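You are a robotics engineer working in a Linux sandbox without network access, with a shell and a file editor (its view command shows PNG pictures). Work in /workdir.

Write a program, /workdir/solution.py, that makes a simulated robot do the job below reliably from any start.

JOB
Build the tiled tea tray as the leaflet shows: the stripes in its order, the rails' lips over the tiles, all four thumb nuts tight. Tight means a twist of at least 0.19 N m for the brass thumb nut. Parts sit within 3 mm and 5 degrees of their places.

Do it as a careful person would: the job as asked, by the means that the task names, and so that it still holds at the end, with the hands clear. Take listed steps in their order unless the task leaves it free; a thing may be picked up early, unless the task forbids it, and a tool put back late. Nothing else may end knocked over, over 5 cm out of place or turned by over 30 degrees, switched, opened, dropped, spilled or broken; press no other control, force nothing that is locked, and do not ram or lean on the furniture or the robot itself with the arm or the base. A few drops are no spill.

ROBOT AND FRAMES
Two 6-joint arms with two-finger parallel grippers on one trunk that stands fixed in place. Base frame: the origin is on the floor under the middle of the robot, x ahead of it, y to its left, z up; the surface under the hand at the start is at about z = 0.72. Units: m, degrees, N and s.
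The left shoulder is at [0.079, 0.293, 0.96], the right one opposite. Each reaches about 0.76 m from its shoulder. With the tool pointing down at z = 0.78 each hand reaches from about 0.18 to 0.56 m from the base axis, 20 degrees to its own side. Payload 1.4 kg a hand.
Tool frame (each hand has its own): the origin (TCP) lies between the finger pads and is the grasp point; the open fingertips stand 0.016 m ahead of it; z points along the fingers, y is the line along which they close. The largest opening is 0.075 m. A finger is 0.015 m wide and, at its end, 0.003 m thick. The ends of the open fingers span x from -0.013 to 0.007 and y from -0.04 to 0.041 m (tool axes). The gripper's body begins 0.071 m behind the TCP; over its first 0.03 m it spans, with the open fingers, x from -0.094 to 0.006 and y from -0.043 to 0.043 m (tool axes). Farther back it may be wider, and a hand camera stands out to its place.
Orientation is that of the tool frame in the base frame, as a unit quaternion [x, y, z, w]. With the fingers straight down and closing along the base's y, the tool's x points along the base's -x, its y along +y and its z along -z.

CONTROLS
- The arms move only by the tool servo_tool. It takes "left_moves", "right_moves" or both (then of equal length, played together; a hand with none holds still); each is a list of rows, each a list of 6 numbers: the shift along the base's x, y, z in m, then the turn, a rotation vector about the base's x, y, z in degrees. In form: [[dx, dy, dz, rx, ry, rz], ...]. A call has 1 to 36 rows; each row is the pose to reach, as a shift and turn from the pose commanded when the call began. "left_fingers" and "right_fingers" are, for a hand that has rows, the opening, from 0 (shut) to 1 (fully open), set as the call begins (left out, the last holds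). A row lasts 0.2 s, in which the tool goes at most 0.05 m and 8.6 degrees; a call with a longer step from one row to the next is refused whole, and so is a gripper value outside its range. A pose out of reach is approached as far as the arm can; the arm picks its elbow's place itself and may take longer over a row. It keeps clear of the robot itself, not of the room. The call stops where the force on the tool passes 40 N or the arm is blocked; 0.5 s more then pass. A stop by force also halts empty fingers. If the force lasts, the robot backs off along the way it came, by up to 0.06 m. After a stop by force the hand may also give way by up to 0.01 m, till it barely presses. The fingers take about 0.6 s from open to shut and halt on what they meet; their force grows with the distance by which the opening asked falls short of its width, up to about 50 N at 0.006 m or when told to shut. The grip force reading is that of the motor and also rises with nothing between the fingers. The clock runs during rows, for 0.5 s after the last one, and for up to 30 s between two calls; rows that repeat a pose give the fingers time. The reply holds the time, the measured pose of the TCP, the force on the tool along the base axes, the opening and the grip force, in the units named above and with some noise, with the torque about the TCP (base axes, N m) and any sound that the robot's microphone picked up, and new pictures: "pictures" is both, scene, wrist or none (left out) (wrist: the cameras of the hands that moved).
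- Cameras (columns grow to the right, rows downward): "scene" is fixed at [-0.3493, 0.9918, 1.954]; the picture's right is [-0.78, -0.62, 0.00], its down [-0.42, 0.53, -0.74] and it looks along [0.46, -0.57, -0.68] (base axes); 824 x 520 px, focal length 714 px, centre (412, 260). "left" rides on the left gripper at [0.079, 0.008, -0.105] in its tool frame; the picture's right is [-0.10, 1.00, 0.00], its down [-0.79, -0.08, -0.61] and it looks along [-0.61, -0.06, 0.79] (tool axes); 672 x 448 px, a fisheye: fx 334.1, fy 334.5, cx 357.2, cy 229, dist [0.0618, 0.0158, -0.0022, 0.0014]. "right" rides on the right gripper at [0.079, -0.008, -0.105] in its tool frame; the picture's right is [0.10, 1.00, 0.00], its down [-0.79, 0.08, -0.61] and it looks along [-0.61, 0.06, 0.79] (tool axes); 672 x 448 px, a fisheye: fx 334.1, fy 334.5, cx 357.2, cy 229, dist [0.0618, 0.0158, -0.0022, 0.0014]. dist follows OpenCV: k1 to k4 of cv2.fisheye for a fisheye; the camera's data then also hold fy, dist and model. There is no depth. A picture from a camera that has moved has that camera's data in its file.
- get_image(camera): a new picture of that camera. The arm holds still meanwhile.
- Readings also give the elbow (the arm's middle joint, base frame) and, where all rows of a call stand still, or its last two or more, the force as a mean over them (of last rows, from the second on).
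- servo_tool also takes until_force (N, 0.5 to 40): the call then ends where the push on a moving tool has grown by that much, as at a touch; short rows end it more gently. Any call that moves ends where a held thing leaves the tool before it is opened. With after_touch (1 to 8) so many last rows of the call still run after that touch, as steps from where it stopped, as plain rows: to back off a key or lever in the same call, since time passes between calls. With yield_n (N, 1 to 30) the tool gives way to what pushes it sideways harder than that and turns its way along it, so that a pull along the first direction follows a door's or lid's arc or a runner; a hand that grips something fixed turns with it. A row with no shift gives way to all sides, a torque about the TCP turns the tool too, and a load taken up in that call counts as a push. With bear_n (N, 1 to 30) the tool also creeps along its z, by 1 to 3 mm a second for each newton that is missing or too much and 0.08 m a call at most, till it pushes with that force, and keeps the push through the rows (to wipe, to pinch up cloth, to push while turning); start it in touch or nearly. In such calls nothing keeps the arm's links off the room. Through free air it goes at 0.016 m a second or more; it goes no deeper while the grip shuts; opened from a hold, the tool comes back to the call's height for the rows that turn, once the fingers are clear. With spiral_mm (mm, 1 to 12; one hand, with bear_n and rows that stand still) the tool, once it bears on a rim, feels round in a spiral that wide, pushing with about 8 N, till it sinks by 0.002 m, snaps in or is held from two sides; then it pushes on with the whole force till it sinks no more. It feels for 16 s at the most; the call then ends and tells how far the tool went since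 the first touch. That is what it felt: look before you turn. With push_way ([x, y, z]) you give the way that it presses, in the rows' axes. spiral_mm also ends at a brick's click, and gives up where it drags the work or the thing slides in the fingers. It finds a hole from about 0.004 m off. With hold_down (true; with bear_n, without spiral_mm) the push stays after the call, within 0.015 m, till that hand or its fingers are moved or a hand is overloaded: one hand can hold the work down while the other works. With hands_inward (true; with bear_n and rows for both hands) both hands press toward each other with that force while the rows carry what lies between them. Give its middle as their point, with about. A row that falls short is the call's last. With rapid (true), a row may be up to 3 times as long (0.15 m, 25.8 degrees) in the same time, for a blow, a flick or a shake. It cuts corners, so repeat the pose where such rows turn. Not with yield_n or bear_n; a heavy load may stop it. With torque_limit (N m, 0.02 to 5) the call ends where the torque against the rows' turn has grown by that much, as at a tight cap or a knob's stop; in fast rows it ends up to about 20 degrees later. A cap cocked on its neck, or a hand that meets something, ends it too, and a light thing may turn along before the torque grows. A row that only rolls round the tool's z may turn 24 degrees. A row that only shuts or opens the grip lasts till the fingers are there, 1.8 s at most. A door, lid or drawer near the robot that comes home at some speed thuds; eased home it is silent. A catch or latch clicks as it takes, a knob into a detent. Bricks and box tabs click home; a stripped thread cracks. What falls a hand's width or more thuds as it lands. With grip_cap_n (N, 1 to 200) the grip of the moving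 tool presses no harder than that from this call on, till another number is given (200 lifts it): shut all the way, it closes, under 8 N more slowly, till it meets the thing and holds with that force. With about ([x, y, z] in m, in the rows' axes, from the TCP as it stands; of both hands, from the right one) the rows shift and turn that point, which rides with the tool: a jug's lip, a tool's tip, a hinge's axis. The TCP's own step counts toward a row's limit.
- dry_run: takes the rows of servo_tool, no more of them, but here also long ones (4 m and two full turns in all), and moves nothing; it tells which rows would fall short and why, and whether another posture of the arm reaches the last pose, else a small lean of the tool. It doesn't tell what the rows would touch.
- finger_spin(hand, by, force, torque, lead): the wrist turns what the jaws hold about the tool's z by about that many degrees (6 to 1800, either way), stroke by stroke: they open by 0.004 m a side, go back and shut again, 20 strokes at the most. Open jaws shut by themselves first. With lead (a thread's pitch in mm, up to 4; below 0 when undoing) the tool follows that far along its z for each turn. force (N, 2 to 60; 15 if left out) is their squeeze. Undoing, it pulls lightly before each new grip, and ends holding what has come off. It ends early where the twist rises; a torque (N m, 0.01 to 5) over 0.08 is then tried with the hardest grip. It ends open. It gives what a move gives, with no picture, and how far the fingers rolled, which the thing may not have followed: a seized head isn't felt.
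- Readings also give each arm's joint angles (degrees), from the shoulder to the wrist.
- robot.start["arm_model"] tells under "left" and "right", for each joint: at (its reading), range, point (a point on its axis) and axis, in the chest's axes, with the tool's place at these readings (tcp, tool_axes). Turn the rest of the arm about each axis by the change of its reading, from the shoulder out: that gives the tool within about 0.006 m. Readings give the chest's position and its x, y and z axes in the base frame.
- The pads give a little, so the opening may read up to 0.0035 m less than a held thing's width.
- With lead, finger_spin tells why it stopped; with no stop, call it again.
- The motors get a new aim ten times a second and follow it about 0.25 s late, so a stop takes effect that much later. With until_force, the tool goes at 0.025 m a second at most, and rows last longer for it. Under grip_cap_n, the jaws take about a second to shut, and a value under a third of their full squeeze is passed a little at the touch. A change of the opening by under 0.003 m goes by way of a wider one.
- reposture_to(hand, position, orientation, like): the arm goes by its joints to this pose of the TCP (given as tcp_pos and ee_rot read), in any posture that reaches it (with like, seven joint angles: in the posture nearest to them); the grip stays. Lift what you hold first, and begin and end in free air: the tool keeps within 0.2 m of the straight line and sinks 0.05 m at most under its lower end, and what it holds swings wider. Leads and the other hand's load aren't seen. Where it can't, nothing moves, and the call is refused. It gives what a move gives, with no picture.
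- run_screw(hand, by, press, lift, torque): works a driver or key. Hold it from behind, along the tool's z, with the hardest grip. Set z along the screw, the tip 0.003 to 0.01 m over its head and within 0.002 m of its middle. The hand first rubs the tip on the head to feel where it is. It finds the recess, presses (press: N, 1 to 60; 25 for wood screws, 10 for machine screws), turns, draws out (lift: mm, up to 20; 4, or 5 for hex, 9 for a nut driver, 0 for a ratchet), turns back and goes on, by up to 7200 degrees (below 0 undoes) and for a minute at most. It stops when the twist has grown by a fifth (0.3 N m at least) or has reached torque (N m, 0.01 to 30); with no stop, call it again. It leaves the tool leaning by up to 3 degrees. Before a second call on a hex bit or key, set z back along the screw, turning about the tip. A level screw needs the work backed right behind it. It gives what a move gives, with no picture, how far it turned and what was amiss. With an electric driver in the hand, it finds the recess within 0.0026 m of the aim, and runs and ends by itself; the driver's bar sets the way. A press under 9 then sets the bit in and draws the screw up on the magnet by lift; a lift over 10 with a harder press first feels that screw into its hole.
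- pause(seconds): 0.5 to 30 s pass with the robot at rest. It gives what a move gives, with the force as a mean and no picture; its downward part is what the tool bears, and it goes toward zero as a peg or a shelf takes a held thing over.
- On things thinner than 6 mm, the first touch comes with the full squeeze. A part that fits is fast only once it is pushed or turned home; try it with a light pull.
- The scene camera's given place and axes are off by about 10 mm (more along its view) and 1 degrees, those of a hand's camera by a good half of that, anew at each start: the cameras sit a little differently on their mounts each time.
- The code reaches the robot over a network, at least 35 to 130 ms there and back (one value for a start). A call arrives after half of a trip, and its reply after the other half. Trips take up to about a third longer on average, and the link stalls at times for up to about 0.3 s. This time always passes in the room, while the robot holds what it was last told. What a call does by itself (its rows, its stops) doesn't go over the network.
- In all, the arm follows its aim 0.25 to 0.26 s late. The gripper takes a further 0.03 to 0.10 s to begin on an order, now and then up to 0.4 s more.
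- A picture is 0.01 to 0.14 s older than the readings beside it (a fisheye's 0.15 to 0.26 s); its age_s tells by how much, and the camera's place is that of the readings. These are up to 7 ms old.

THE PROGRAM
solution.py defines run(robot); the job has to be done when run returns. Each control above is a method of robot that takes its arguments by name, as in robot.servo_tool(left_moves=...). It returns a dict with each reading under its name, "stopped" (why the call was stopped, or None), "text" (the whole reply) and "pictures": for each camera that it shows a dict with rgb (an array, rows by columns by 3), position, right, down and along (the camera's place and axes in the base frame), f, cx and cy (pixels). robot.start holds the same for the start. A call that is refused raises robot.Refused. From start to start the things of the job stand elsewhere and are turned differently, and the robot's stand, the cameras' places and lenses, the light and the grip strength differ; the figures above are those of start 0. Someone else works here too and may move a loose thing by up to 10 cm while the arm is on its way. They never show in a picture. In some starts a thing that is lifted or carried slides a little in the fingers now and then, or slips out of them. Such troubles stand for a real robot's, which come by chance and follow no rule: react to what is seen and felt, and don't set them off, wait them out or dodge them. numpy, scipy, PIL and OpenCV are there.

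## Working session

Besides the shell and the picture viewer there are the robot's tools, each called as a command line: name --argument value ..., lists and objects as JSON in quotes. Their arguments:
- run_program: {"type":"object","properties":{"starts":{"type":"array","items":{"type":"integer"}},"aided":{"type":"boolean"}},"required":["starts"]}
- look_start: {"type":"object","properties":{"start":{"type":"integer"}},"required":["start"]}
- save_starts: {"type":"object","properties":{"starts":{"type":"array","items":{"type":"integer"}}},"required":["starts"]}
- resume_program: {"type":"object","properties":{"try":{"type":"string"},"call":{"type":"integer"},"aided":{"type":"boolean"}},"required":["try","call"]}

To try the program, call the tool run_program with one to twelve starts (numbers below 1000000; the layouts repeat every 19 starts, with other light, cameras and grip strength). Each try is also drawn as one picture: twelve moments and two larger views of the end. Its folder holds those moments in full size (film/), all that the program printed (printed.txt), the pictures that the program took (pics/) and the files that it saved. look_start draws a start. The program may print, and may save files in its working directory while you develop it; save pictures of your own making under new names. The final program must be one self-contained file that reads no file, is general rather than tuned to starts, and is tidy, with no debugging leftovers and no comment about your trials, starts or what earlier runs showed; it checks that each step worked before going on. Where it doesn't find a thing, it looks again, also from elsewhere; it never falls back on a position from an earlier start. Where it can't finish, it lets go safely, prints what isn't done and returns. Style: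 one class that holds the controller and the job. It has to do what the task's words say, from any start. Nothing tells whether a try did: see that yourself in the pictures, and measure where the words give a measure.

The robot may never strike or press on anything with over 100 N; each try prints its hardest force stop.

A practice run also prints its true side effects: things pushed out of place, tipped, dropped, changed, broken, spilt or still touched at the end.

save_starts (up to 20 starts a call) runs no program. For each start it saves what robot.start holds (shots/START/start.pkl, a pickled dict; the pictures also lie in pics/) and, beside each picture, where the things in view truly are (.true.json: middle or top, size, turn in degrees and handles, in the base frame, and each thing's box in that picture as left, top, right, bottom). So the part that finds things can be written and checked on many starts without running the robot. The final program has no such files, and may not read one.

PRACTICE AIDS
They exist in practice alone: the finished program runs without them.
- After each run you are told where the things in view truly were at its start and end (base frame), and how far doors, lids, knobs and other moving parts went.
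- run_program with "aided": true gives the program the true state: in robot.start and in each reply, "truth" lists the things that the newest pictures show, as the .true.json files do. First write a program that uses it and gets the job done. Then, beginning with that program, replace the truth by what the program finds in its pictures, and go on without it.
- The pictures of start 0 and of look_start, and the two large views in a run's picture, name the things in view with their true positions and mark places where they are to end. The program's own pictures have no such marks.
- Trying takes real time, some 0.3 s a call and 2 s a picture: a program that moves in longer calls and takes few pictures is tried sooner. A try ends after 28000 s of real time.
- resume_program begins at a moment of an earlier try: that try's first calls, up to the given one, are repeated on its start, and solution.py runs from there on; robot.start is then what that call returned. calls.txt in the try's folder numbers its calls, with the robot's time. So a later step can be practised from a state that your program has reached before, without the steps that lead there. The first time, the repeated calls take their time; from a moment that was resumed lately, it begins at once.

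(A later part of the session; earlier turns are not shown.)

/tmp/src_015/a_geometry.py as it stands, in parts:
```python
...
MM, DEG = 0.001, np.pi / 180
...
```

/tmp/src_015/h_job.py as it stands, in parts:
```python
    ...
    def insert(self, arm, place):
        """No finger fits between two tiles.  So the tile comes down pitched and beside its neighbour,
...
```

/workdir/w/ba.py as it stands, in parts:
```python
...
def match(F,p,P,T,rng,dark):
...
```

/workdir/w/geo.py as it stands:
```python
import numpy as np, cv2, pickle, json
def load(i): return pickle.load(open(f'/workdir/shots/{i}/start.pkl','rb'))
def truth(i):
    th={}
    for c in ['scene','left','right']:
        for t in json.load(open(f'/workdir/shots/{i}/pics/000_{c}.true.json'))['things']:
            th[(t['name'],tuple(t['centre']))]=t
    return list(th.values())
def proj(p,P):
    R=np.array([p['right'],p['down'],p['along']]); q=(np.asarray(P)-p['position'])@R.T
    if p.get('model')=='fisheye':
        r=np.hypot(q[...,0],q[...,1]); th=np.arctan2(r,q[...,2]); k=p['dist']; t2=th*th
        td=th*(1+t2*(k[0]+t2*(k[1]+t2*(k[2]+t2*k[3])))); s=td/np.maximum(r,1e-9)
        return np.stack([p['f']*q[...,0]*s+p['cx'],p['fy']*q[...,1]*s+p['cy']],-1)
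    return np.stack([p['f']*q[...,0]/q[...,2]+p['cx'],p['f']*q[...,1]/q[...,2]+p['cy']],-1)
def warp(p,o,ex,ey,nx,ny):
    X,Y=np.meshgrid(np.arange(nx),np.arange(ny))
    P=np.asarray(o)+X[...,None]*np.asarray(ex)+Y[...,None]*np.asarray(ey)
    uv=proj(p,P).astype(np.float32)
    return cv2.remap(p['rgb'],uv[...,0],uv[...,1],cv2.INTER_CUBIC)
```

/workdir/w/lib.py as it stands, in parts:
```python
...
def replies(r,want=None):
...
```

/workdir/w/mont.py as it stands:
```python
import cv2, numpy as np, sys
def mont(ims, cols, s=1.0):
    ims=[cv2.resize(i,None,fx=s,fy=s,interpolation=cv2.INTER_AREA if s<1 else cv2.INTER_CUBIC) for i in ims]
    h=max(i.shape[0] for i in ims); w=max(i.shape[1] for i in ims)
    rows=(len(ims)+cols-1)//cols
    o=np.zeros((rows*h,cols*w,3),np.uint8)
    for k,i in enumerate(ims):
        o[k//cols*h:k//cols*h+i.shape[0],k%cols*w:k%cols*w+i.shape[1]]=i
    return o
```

```bash
cd /workdir; cat src/d_arm.py
```

```text
# ---------------------------------------------------------------- the arms
# Joints: azimuth, shoulder, elbow, wrist pitch, wrist lean and roll.  All of this takes stacks.

DOWN = np.diag([-1.0, 1.0, -1.0, 1.0])
SHOULDER_OUT, UPPER_ARM, FOREARM, ELBOW_STRAIGHT = 0.020, 0.264, 0.2522, 13.75 * DEG
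WRIST, HAND, TCP_ASIDE = 0.0739, 0.1665, 0.0442
JOINT_LOW = np.array([-120, -12, 27, -60, -60, -113]) * DEG
JOINT_HIGH = np.array([120, 105, 152, 82, 60, 113]) * DEG
# Spread of an arm's errors: joint offsets, wrist sag, pose of its foot and of its tool, arm sag.
ARM_ERRORS = np.r_[np.full(6, 3.5 * DEG), 0.5 * DEG, 0.3 * DEG, np.full(3, 0.01), np.full(3, 0.6 * DEG),
                   np.full(3, 0.002), np.full(3, 0.4 * DEG), np.full(2, 0.6 * DEG)]


def about(axis, angle):
    angle = np.asarray(angle, float)
    pose = np.tile(np.eye(4), angle.shape + (1, 1))
    i, j = (axis + 1) % 3, (axis + 2) % 3
    pose[..., i, i] = pose[..., j, j] = np.cos(angle)
    pose[..., j, i], pose[..., i, j] = np.sin(angle), -np.sin(angle)
    return pose


def tool_pose(position, yaw=0.0, tilt=0.0, lean=0.0):
    """Fingers down; tilt points them away from the camera, lean to one side."""
    return rigid(position) @ about(2, yaw) @ about(0, lean) @ about(1, -tilt) @ DOWN


def forward(joints):
    """The tool's pose in the frame of the arm's foot."""
    azimuth, shoulder, elbow, pitch, lean, roll = np.moveaxis(joints, -1, 0)
    return (about(2, azimuth) @ rigid((SHOULDER_OUT, 0, 0)) @ about(1, shoulder) @ rigid((0, 0, UPPER_ARM))
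            @ about(1, elbow - ELBOW_STRAIGHT) @ rigid((0, 0, FOREARM)) @ about(1, pitch + ELBOW_STRAIGHT - np.pi)
            @ rigid((0, 0, -WRIST)) @ about(0, lean) @ about(2, roll) @ rigid((-TCP_ASIDE, 0, -HAND)) @ DOWN)


def backward(pose):
    """The joints for a tool pose.  Out of reach, the elbow goes on past straight."""
    wrist = pose[..., :3, 3] - TCP_ASIDE * pose[..., :3, 0] - HAND * pose[..., :3, 2]
    azimuth = np.arctan2(wrist[..., 1], wrist[..., 0])
    turn = about(2, -azimuth) @ pose @ DOWN
    slant = np.arctan2(turn[..., 0, 2], turn[..., 2, 2])
    out = norm(wrist[..., :2]) + WRIST * np.sin(slant) - SHOULDER_OUT
    up = wrist[..., 2] + WRIST * np.cos(slant)
    cosine = (out ** 2 + up ** 2 - UPPER_ARM ** 2 - FOREARM ** 2) / (2 * UPPER_ARM * FOREARM)
    bend = np.arccos(np.clip(cosine, -1, 1)) - 3 * np.maximum(cosine - 1, 0)
    shoulder = np.arctan2(out, up) - np.arctan2(FOREARM * np.sin(bend), UPPER_ARM + FOREARM * np.cos(bend))
    elbow = bend + ELBOW_STRAIGHT
    return np.stack([azimuth, shoulder, elbow, slant + np.pi - shoulder - elbow,
                     -np.arcsin(np.clip(turn[..., 1, 2], -1, 1)), np.arctan2(turn[..., 1, 0], turn[..., 1, 1])], -1)


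def joint_offsets(errors, joints):
    offsets = np.zeros_like(joints) + errors[:6]
    upper, fore = np.sin(joints[..., 1]), np.sin(joints[..., 1:3].sum(-1) - ELBOW_STRAIGHT)
    hand = np.sin(joints[..., 1:4].sum(-1))
    offsets[..., 1] += errors[20] * (upper + 0.6 * fore + 0.15 * hand - 1)
    offsets[..., 2] += errors[21] * (fore + 0.25 * hand - 1)
    offsets[..., 3] += errors[6] * hand
    offsets[..., 4] -= errors[7] * np.sin(joints[..., 4])
    return offsets


def true_tool(foot, errors, read):
    """Where the tool truly is when it reads like that."""
    joints = backward(inverse(foot) @ read)
    return (foot @ rigid(errors[8:11], errors[11:14]) @ forward(joints + joint_offsets(errors, joints))
            @ rigid(errors[14:17], errors[17:20]))


def joints_for(foot, errors, tool):
    """The joints, as read and as they truly are, that put the tool there."""
    joints = backward(inverse(foot @ rigid(errors[8:11], errors[11:14])) @ tool
                      @ inverse(rigid(errors[14:17], errors[17:20])))
    return joints - joint_offsets(errors, joints), joints


def joint_room(joints):
    """The least distance of any joint from its limit; negative beyond it."""
    return np.minimum(joints - JOINT_LOW, JOINT_HIGH - joints).min(-1)


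def stand_room(foot, read):
    """How far the gripper and its camera stay from the box round the robot's stand, which no arm enters."""
    x, y, z = np.moveaxis(read[..., :3, :] @ np.array([(-0.037, 0, -0.057, 1), (0.086, 0, -0.133, 1)]).T, -2, 0)
    beyond = np.maximum(np.stack([x - 0.142, np.abs(y) - 0.417, z - foot[2, 3] + 0.106], -1), 0)
    return (norm(beyond) - (0.09, 0.035)).min(-1)


def path_between(start, goal, pace):
    """Poses for the rows of a move, in the foot's frame.  The wrist swings round the foot, so that
    the way stays within reach, and a level load stays level."""
    def numbers(pose):
        wrist = pose[:3, 3] - TCP_ASIDE * pose[:3, 0] - HAND * pose[:3, 2]
        azimuth = np.arctan2(wrist[1], wrist[0])
        turn = about(2, -azimuth) @ pose @ DOWN
        return np.array([azimuth, norm(wrist[:2]), pose[2, 3], np.arctan2(-turn[0, 1], turn[1, 1]),
                         np.arctan2(turn[2, 0], turn[2, 2]), np.arcsin(turn[2, 1])])

    def pose_at(share):
        azimuth, radius, height, yaw, tilt, lean = first + share * (last - first)
        pose = tool_pose((0, 0, 0), azimuth + yaw, tilt, lean)
        pose[:3, 3] = radius * about(2, azimuth)[:3, 0] + TCP_ASIDE * pose[:3, 0] + HAND * pose[:3, 2]
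        pose[2, 3] = height
        drawn_in = np.tile(pose, (100, 1, 1))
        drawn_in[:, :3, 3] -= np.outer(0.002 * np.arange(100), about(2, azimuth)[:3, 0])
        joints = backward(drawn_in)
        joints = joints[np.argmax(joints[:, 2] > JOINT_LOW[2] - 7 * DEG)]
        pose = forward(np.clip(joints, JOINT_LOW - 7 * DEG, JOINT_HIGH + 4 * DEG))
        return raised(pose, height - pose[2, 3])

    first, last = numbers(start), numbers(goal)
    count = 6
    for margin in (1.0, 1.1, 1.1):
        poses = [pose_at(share) for share in np.linspace(0, 1, count + 1)]
        steps = np.array([difference(b, a) for a, b in zip(poses, poses[1:])])
        longest = max(norm(steps[:, :3]).max() / 0.044, norm(steps[:, 3:]).max() / (7.5 * DEG), 1e-6) / pace
        if margin > 1 and longest < margin:
            break
        count = int(np.ceil(count * longest))
    return [pose_at((index + 1) / count) for index in range(count)]
```

```bash
cd /workdir; cat > w/j.py <<'EOF'
import sys,pickle,glob,numpy as np
np.set_printoptions(suppress=True,precision=1,linewidth=190)
run=sys.argv[1]; a,b=int(sys.argv[2]),int(sys.argv[3])
f=open('/workdir/runs/%s/replies.pkl'%run,'rb')
st=pickle.load(open(sorted(glob.glob('/workdir/runs/%s/st/*step1.pkl'%run))[0],'rb'))[1] if 0 else None
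while True:
    try: n,name,k,r=pickle.load(f)
    except EOFError: break
    if n==0 and len(sys.argv)>4: print([(j['range']) for j in r['arm_model']['right']['joints']] if 'joints' in r['arm_model']['right'] else r['arm_model']['right'])
    if a<=n<=b:
        s='left' if 'left_moves' in k else 'right'
        print(n,s[0],np.array(r[s+'_joint angles']),'F',np.array(r[s+'_force']),'M',np.round(r[s+'_moment'],2).tolist(),r['text'].split('\n')[0][:150] if ('reach' in r['text'] or r['stopped']) else '')
    if n>b: break
EOF
python w/j.py 015_start99 279 287 m; python w/j.py 015_start102 308 315; grep -E "PLAN" runs/015_start99/log.txt | tail -3; python - <<'EOF'
import sys; sys.path.insert(0,'/workdir/w')
from lib import *
for s in (99,102,104):
    st=pickle.load(open(sorted(glob.glob('/workdir/runs/015_start%d/st/*step16.pkl'%s))[0],'rb'))[1]
    print(s,st['arms']['right'].errors[:8]/DEG)
EOF
```

```text
{'at': [43.66, 16.28, 0.0, 89.13, 74.14, 89.79, 43.71], 'range': [[-148.0, 173.0], [-88.0, 118.0], [0.0, 0.0], [2.0, 175.0], [-88.0, 88.0], [2.0, 178.0], [-118.0, 118.0]], 'point': [[0.06, -0.3, -0.0409], [0.0745, -0.2862, 0.0], [0.0745, -0.2862, 0.0], [0.128, -0.2351, 0.2534], [0.3104, -0.061, 0.2462], [0.3394, -0.0334, 0.1725], [0.311, -0.0604, 0.1369]], 'axis': [[0.0, 0.0, 1.0], [-0.6903, 0.7235, 0.0], [0.0, 0.0, 0.0], [-0.6903, 0.7235, 0.0], [-0.6903, 0.7235, 0.0], [-0.7235, -0.6903, -0.0079], [0.0032, 0.0081, -1.0]], 'slides': [False, False, False, False, False, False, False], 'tcp': [0.2674, -0.0592, 0.0057], 'tool_axes': [[-1.0, 0.001, -0.0032], [0.001, 1.0, 0.0081], [0.0032, 0.0081, -1.0]]}
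279 r [ -1.   30.    0.  121.2   1.7  89.2   3. ] F [ 0.4  0.1 -2.5] M [-0.01, 0.05, -0.02] 
280 r [ 64.5  60.9   0.   49.5  54.1 109.7  66.4] F [-0.3 -1.9  0.3] M [-0.02, 0.06, 0.05] 
281 r [ 65.6  73.1   0.   26.8  64.5 110.6  67.7] F [-3.1 -9.7  1.1] M [0.04, -0.04, 0.01] 
282 r [ 65.7  78.2   0.   16.8  69.5 110.2  67.8] F [ 1.3  1.8 -2. ] M [0.03, 0.01, 0.03] 
283 r [ 65.4  74.8   0.   23.9  66.5 110.2  67.7] F [ 2.9  7.5 -3.2] M [-0.1, -0.01, -0.05] 
284 r [ 65.4  77.1   0.   18.5  68.6 110.   67.8] F [-1.8 -2.4 -0.7] M [0.05, -0.02, -0.02] 
285 r [ 65.4  77.1   0.   18.4  68.7 110.   67.8] F [-1.4 -1.8  0.2] M [0.03, -0.03, -0.04] t: 674.6
286 r [ 65.6  77.9   0.   17.4  69.6 110.1  67.8] F [ 0.   1.  -1.3] M [0.03, 0.03, 0.0] 
287 r [ 65.6  77.3   0.   18.6  68.8 110.   67.8] F [-1.7 -1.6 -0.8] M [0.04, -0.01, 0.02] t: 677.4
308 r [ 55.9  61.5   0.   50.1  51.3 109.1  57.8] F [1.3 2.1 0.3] M [-0.03, 0.05, 0.03] 
309 r [ 57.5  74.    0.   27.   62.3 110.1  59.3] F [-3.9 -6.1 -0.3] M [0.0, 0.01, 0.02] 
310 r [ 57.7  76.    0.   22.6  63.8 110.   59.4] F [-4.4 -7.7  0.7] M [0.06, 0.06, -0.07] 
311 r [ 58.1  77.6   0.   19.8  66.4 110.1  59.9] F [-1.  -4.  -0.1] M [0.03, 0.03, 0.05] 
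312 r [ 58.1  77.7   0.   19.8  66.4 110.1  59.9] F [-2.5 -3.1 -1.5] M [0.05, 0.05, 0.02] t: 753.1
313 r [ 57.5  77.8   0.   19.4  66.6 109.9  59.6] F [-2.  -1.2 -1.3] M [0.03, 0.03, 0.04] 
314 r [ 57.8  79.4   0.   16.2  68.5 109.9  59.7] F [ 1.3  2.1 -1.3] M [-0.05, -0.19, -0.11] 
315 r [ 57.4  79.6   0.   14.9  68.5 109.5  59.1] F [ 1.1  1.5 -3.5] M [-0.04, 0.06, -0.05] 
 238  547.3 PLAN rail [363.6 27.8 740.0 13.1] left cost 0.49 off -105.00 rot [0.0 0.0 0.0] spot None
 257  600.1 PLAN rail [415.6 -196.4 728.0 -2.0] right cost 0.24 off -105.00 rot [0.0 0.0 0.0] spot None
 275  656.3 PLAN bar [479.9 -317.9 728.0 -2.2] right cost 3.66 off -46.51 rot [0.0 -24.0 0.0] spot None
99 [-1.97  0.36 -0.53  4.79 -0.02  3.75  1.17  0.12]
102 [-1.37  0.42  0.22  2.35  0.96  5.23  0.55  0.06]
104 [-0.2   0.14 -0.79  5.05 -1.23 -0.75  0.89  0.14]
```

```bash
cd /workdir; python w/v.py 015_start99 280 281 283 287 -s 0.9 -c 2
```

```text
(no output)
```

View /workdir/w/a.png

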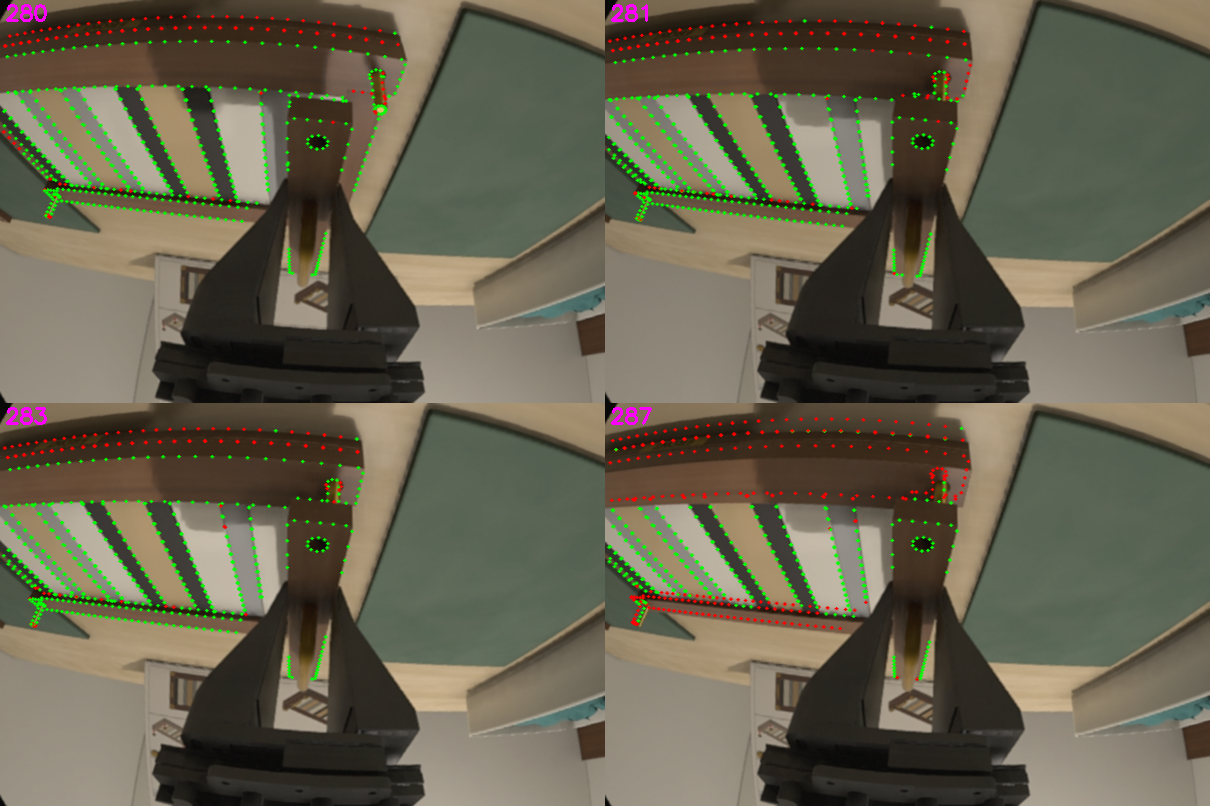

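```bash
cd /workdir; cat > w/el.py <<'EOF'
import pickle,glob,re,numpy as np
np.set_printoptions(suppress=True,precision=1,linewidth=190)
rows=[]
for d in sorted(glob.glob('/workdir/runs/015_*')):
    J={}
    f=open(d+'/replies.pkl','rb')
    while True:
        try: n,name,k,r=pickle.load(f)
        except EOFError: break
        if n:
            s='left' if 'left_moves' in k else 'right'; J[n]=(s,r[s+'_joint angles'],r[s+'_force'])
    for l in open(d+'/log.txt'):
        m=re.match(r'\s*(\d+)\s+\S+ (look|firm) \[(.*?)\] fix \[(.*?)\] share (\S+)',l)
        if m and m[5]!='None' and float(m[5])>.55:
            s,j,F=J[int(m[1])]; fx=np.array(m[4].split(),float); a=np.radians(j[0]); a=a if s=='right' else -a
            rows.append((j[3],j[4],fx[0]*np.cos(a)+fx[1]*np.sin(a),fx[2],int(d.split('start')[1]),s=='left',int(m[1])))
R=np.array(rows); pickle.dump(R,open('/tmp/el.pkl','wb'))
for lo,hi in ((0,22),(22,27),(27,31),(31,35),(35,40),(40,45),(45,52),(52,60),(60,75),(75,100),(100,160)):
    q=R[(R[:,0]>=lo)&(R[:,0]<hi)]
    if len(q): print(lo,hi,len(q),'radial %.1f +- %.1f  z %.1f +- %.1f'%(q[:,2].mean(),q[:,2].std(),q[:,3].mean(),q[:,3].std()))
for lo,hi in ((-60,20),(20,40),(40,55),(55,60),(60,64),(64,68),(68,72),(72,76),(76,80),(80,90)):
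    q=R[(R[:,1]>=lo)&(R[:,1]<hi)]
    if len(q): print('pitch',lo,hi,len(q),'radial %.1f +- %.1f  z %.1f +- %.1f'%(q[:,2].mean(),q[:,2].std(),q[:,3].mean(),q[:,3].std()))
print(R[R[:,0]<36])
EOF
python w/el.py
```

```text
0 22 2 radial -5.8 +- 1.4  z 1.9 +- 2.8
22 27 2 radial -5.2 +- 0.9  z -1.6 +- 0.6
27 31 13 radial -1.4 +- 2.1  z -0.8 +- 0.7
31 35 75 radial -0.3 +- 1.2  z -0.3 +- 0.8
35 40 206 radial -0.4 +- 1.2  z -0.3 +- 0.6
40 45 261 radial 0.0 +- 1.1  z -0.4 +- 0.7
45 52 223 radial 0.2 +- 1.2  z -0.4 +- 0.7
52 60 205 radial 0.6 +- 1.1  z -0.4 +- 0.7
60 75 400 radial 0.7 +- 1.0  z -0.3 +- 0.8
75 100 502 radial 0.3 +- 1.1  z -0.2 +- 0.8
100 160 557 radial 0.0 +- 0.9  z 0.2 +- 0.8
pitch -60 20 25 radial -0.5 +- 1.0  z -0.0 +- 0.7
pitch 20 40 496 radial -0.0 +- 1.0  z 0.2 +- 0.8
pitch 40 55 730 radial 0.2 +- 1.0  z -0.1 +- 0.8
pitch 55 60 334 radial 0.4 +- 1.2  z -0.3 +- 0.7
pitch 60 64 291 radial 0.3 +- 1.3  z -0.5 +- 0.6
pitch 64 68 307 radial 0.2 +- 1.3  z -0.5 +- 0.6
pitch 68 72 232 radial 0.3 +- 1.3  z -0.5 +- 0.8
pitch 72 76 29 radial 0.7 +- 1.3  z -0.6 +- 0.5
pitch 76 80 2 radial 1.0 +- 0.7  z -0.9 +- 0.3
[[ 33.7  67.1   0.   -0.7 100.    0.  258. ]
 [ 33.7  66.8  -0.2  -0.7 100.    0.  259. ]
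 [ 31.8  67.8  -0.1  -1.6 100.    0.  264. ]
 [ 31.1  70.2   1.2  -0.6 100.    0.  265. ]
 [ 35.6  67.1  -0.8  -0.7 100.    0.  278. ]
 [ 35.3  72.9   0.2  -0.8 100.    0.  392. ]
 [ 35.7  69.   -3.1   0.7 101.    1.  192. ]
 [ 35.   70.1  -3.2  -0.1 101.    1.  201. ]
 [ 33.   69.8  -0.2   2.  101.    1.  208. ]
 [ 35.   68.1   0.1   2.  101.    1.  209. ]
 [ 35.8  67.7   0.1   1.8 101.    1.  210. ]
 [ 33.5  69.6  -0.3   1.7 101.    1.  211. ]
 [ 31.8  69.8  -0.9   2.1 101.    1.  213. ]
 [ 32.1  69.6  -0.9   2.  101.    1.  214. ]
 [ 32.4  69.4  -0.    1.6 101.    1.  215. ]
 [ 34.2  68.5  -0.8  -0.2 101.    0.  304. ]
 [ 34.9  68.1  -0.9  -0.2 101.    0.  305. ]
 [ 30.3  72.2  -1.1  -0.1 101.    0.  310. ]
 [ 35.9  61.9  -0.6   0.1 102.    1.  238. ]
 [ 30.6  68.1   0.3  -0.2 102.    0.  298. ]
 [ 27.   62.3  -5.2  -2.1 102.    0.  309. ]
 [ 14.9  68.5  -4.4   4.8 102.    0.  315. ]
 [ 33.6  57.6   0.3  -2.2 103.    1.  186. ]
 [ 31.9  72.2   0.4  -0.4 103.    0.  297. ]
 [ 35.1  69.2  -0.   -0.5 103.    1.  341. ]
 [ 35.3  69.6  -0.4  -0.7 103.    1.  431. ]
 [ 35.9  68.8  -0.6  -0.7 103.    1.  482. ]
 [ 33.2  72.3   1.1  -0.1 104.    1.  114. ]
 [ 30.6  68.2  -5.1  -1.9 104.    0.  279. ]
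 [ 30.7  68.1  -4.6  -1.2 104.    0.  445. ]
 [ 34.   62.2  -2.9   0.8 104.    0.  500. ]
 [ 34.9  70.9  -1.5  -1.2 104.    1.  505. ]
 [ 34.5  67.2  -2.7   0.  105.    1.  106. ]
 [ 31.3  64.6  -3.1   0.5 105.    1.  130. ]
 [ 35.2  57.   -1.3  -0.5 105.    1.  168. ]
 [ 32.8  57.8  -1.5  -0.3 105.    1.  174. ]
 [ 34.9  55.4  -1.9  -0.9 105.    1.  175. ]
 [ 35.7  71.   -0.9  -0.5 105.    0.  320. ]
 [ 33.9  71.9  -0.8  -0.4 105.    0.  321. ]
 [ 33.7  72.   -1.5  -1.2 105.    0.  326. ]
 [ 33.8  67.5  -0.5  -1.  105.    0.  327. ]
 [ 34.   66.8  -2.4  -0.7 105.    1.  350. ]
 [ 29.   69.8  -0.3  -1.2 105.    1.  351. ]
 [ 34.9  69.   -0.5  -1.2 105.    0.  415. ]
 [ 28.9  72.   -1.4  -0.  105.    0.  416. ]
 [ 34.1  75.    2.   -0.9 106.    1.   85. ]
 [ 35.9  73.8   1.5  -1.3 106.    1.   86. ]
 [ 32.9  78.1   1.7  -1.1 106.    1.   88. ]
 [ 33.9  69.8   0.7  -0.5 106.    1.  108. ]
 [ 31.2  72.1   0.8  -0.3 106.    1.  118. ]
 [ 35.7  64.4   0.9  -0.  106.    1.  143. ]
 [ 35.8  65.    0.5  -0.5 106.    1.  153. ]
 [ 33.6  63.8  -1.    0.5 106.    0.  217. ]
 [ 35.8  69.8   0.9   0.1  95.    1.  120. ]
 [ 34.5  71.3   0.8  -0.5  95.    1.  129. ]
 [ 35.5  69.2   0.7  -0.4  96.    0.  103. ]
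 [ 32.9  53.4  -1.    0.1  96.    0.  104. ]
 [ 34.1  10.9  -2.   -1.2  96.    0.  196. ]
 [ 35.   69.6  -0.6   0.4  96.    0.  202. ]
 [ 31.4  71.3   0.    0.   96.    0.  203. ]
 [ 30.6  72.    0.5  -0.2  96.    0.  222. ]
 [ 32.3  70.8  -0.5   0.3  96.    0.  237. ]
 [ 34.5  69.8   0.3   0.2  96.    0.  239. ]
 [ 28.9  72.9   1.5  -0.6  96.    0.  241. ]
 [ 33.8  70.1  -0.3   0.2  96.    0.  243. ]
 [ 34.5  69.8  -0.1   0.5  96.    0.  244. ]
 [ 34.5  69.7  -0.    0.5  96.    0.  267. ]
 [ 33.6  70.3   0.7   0.2  96.    0.  269. ]
 [ 33.   70.6   1.   -0.5  96.    0.  271. ]
 [ 35.   69.6   0.    0.5  96.    0.  273. ]
 [ 33.9  70.1  -0.7  -0.2  96.    0.  284. ]
 [ 35.   69.3  -0.1   0.2  96.    0.  287. ]
 [ 33.8  70.3   0.7  -0.1  96.    0.  289. ]
 [ 32.9  70.5   1.2  -0.6  96.    0.  291. ]
 [ 35.   69.3  -0.4   0.6  96.    0.  293. ]
 [ 35.2  69.4  -0.1   0.4  96.    0.  294. ]
 [ 35.1  69.3  -1.   -0.   96.    0.  304. ]
 [ 34.5  69.5  -0.    0.4  96.    0.  307. ]
 [ 34.9  69.7   0.9  -1.1  96.    0.  309. ]
 [ 32.4  70.9   1.   -0.9  96.    0.  311. ]
 [ 34.4  69.8  -0.3   0.7  96.    0.  313. ]
 [ 34.1  70.   -0.5   0.2  96.    0.  314. ]
 [ 31.9  71.1  -0.8  -0.1  96.    0.  324. ]
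 [ 33.6  70.3   0.1   0.3  96.    0.  327. ]
 [ 34.5  70.    1.1  -1.2  96.    0.  329. ]
 [ 33.   70.6   0.9  -0.5  96.    0.  331. ]
 [ 35.4  69.1  -0.3   0.6  96.    0.  333. ]
 [ 35.3  69.6  -0.2   0.4  96.    0.  334. ]
 [ 33.8  70.1  -0.9  -0.2  96.    0.  344. ]
 [ 35.2  69.3  -0.4   0.1  96.    0.  347. ]
 [ 35.3  69.2   0.7  -0.2  96.    0.  349. ]
 [ 34.2  69.8   1.   -0.8  96.    0.  351. ]
 [ 35.   69.5  -0.3   0.3  96.    0.  353. ]
 [ 31.8  69.7  -0.9  -0.8  97.    0.  162. ]
 [ 35.3  68.2  -0.1  -0.6  97.    0.  164. ]
 [ 34.3  72.1   0.8  -0.7  97.    1.  177. ]
 [ 34.1  68.5  -1.4  -0.6  97.    0.  189. ]
 [ 27.2  72.4  -0.7  -0.8  97.    0.  190. ]
 [ 32.2  73.2   0.8   0.6  97.    1.  194. ]
 [ 34.8  71.5   1.   -0.8  97.    1.  199. ]
 [ 31.9  69.7  -0.5  -0.6  97.    0.  212. ]
 [ 34.6  71.8   0.7  -0.8  97.    1.  227. ]
 [ 33.8  69.   -1.4  -0.8  97.    0.  239. ]
 [ 27.9  72.2  -1.   -1.   97.    0.  240. ]
 [ 35.4  68.2  -0.1  -0.2  97.    0.  242. ]
 [ 32.8  72.6   1.2  -0.6  97.    1.  255. ]
 [ 31.6  69.8  -0.7  -0.7  97.    0.  268. ]
 [ 34.5  68.7  -0.3  -0.5  97.    0.  270. ]
 [ 32.8  72.7   1.2  -0.8  97.    1.  283. ]
 [ 35.8  70.8   0.2  -1.3  97.    1.  284. ]
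 [ 35.8  67.9  -0.9  -0.4  97.    0.  295. ]
 [ 31.6  70.   -0.5  -1.2  97.    0.  296. ]
 [ 35.6  68.3  -0.2  -0.9  97.    0.  298. ]
 [ 32.4  72.9   0.7  -0.8  97.    1.  307. ]
 [ 35.4  71.3   0.3  -1.3  97.    1.  308. ]
 [ 32.9  69.4  -1.   -0.6  97.    0.  319. ]
 [ 30.7  70.4  -0.5  -0.7  97.    0.  320. ]
 [ 27.3  60.   -0.2   0.1  98.    1.  164. ]
 [ 32.5  73.1   0.8  -0.6  98.    1.  213. ]
 [ 31.4  65.4  -3.5  -0.1  98.    0.  339. ]
 [ 31.4  65.2  -2.9   0.9  98.    0.  340. ]
 [ 34.4  71.6  -1.    0.6  98.    0.  535. ]
 [ 32.4  76.9   0.4  -0.6  99.    1.  221. ]
 [ 26.8  64.5  -6.1  -2.2  99.    0.  281. ]
 [ 23.9  66.5  -4.4  -1.   99.    0.  283. ]
 [ 18.4  68.7  -7.1  -0.9  99.    0.  285. ]]
```

```bash
cd /workdir; grep -E "stock|scan|TROUBLE|focus" runs/015_start97/log.txt | awk '$1<30 || $1>155' | cut -c1-190 | head -32; ls runs/015_start97/st | tr '\n' ' ' | cut -c1-900
```

```text
  28  110.8 stock 19 missing [('tile', 'beige')]
  28  110.8 stock 18 missing [('tile', 'beige'), ('nut', None)]
  28  110.8 stock 18 missing [('tile', 'beige'), ('nut', None)]
  29  144.4 look [1.2 0.1 -0.0 -0.0 0.3 0.2] fix [1.2 0.1 -0.0 -0.0 0.3 0.2] share 0.88 focus 0.89 [384.0 263.9 728.0 0.3] tilt 0.00
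 157  401.6 scan [351.4 126.6 720.0] missing [('tile', 'beige'), ('nut', None)]
 160  414.7 scan [367.0 -283.3 720.0] missing [('tile', 'beige')]
 162  424.5 scan [632.1 -36.2 720.0] missing [('tile', 'beige')]
 164  433.9 scan [644.6 -235.8 720.0] missing [('tile', 'beige')]
 166  444.0 scan [493.7 -385.5 720.0] missing [('tile', 'beige')]
 168  452.9 scan [503.6 -224.6 720.0] missing [('tile', 'beige')]
 170  462.2 scan [361.4 -33.1 720.0] missing [('tile', 'beige')]
 170  462.2 TROUBLE a tile is not to be found
 175  479.4 scan [325.7 375.4 720.0] missing [('tile', 'beige')]
 177  490.4 scan [619.6 163.4 720.0] missing [('tile', 'beige')]
 179  499.0 scan [607.1 363.0 720.0] missing [('tile', 'beige')]
 181  508.5 scan [438.6 492.7 720.0] missing [('tile', 'beige')]
 183  518.7 scan [468.6 334.3 720.0] missing [('tile', 'beige')]
 185  529.4 scan [351.4 126.6 720.0] missing [('tile', 'beige')]
 188  542.7 scan [367.0 -283.3 720.0] missing [('tile', 'beige')]
 190  552.6 scan [632.1 -36.2 720.0] missing []
 190  552.6 TROUBLE the tile is out of reach
 195  570.4 scan [797.8 36.0 720.0] missing [('tile', 'beige')]
 197  579.0 scan [325.7 375.4 720.0] missing [('tile', 'beige')]
 199  588.8 scan [619.6 163.4 720.0] missing [('tile', 'beige')]
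 201  596.9 scan [607.1 363.0 720.0] missing [('tile', 'beige')]
 203  605.2 scan [438.6 492.7 720.0] missing [('tile', 'beige')]
 205  615.0 scan [468.6 334.3 720.0] missing [('tile', 'beige')]
 207  625.0 scan [351.4 126.6 720.0] missing [('tile', 'beige')]
 210  637.6 scan [367.0 -283.3 720.0] missing [('tile', 'beige')]
 212  647.5 scan [632.1 -36.2 720.0] missing [('tile', 'beige')]
 214  657.0 scan [644.6 -235.8 720.0] missing [('tile', 'beige')]
 216  667.2 scan [493.7 -385.5 720.0] missing [('tile', 'beige')]
0000_step0.pkl 0028_shots.pkl 0028_step1.pkl 0041_step2.pkl 0057_step3.pkl 0069_step4.pkl 0084_step5.pkl 0102_step6.pkl 0116_step7.pkl 0130_step8.pkl 0145_step9.pkl 0147_scan.pkl 0149_scan.pkl 0151_scan.pkl 0153_scan.pkl 0155_scan.pkl 0157_scan.pkl 0160_scan.pkl 0162_scan.pkl 0164_scan.pkl 0166_scan.pkl 0168_scan.pkl 0170_scan.pkl 0175_scan.pkl 0177_scan.pkl 0179_scan.pkl 0181_scan.pkl 0183_scan.pkl 0185_scan.pkl 0188_scan.pkl 0190_scan.pkl 0195_scan.pkl 0197_scan.pkl 0199_scan.pkl 0201_scan.pkl 0203_scan.pkl 0205_scan.pkl 0207_scan.pkl 0210_scan.pkl 0212_scan.pkl 0214_scan.pkl 0216_scan.pkl 0218_scan.pkl 0220_scan.pkl 0225_scan.pkl 0227_scan.pkl 0229_scan.pkl 0231_scan.pkl 0233_scan.pkl 0235_scan.pkl 0238_scan.pkl 0240_scan.pkl 0242_scan.pkl 0244_scan.pkl 0246_scan.pkl 0248_scan.pkl 0253_scan.pkl 0255_scan.pkl 0257_scan.pkl 0259_scan.pkl 0261_scan.pkl 0263_scan.pkl 0266_scan.pkl 0268_sc
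```

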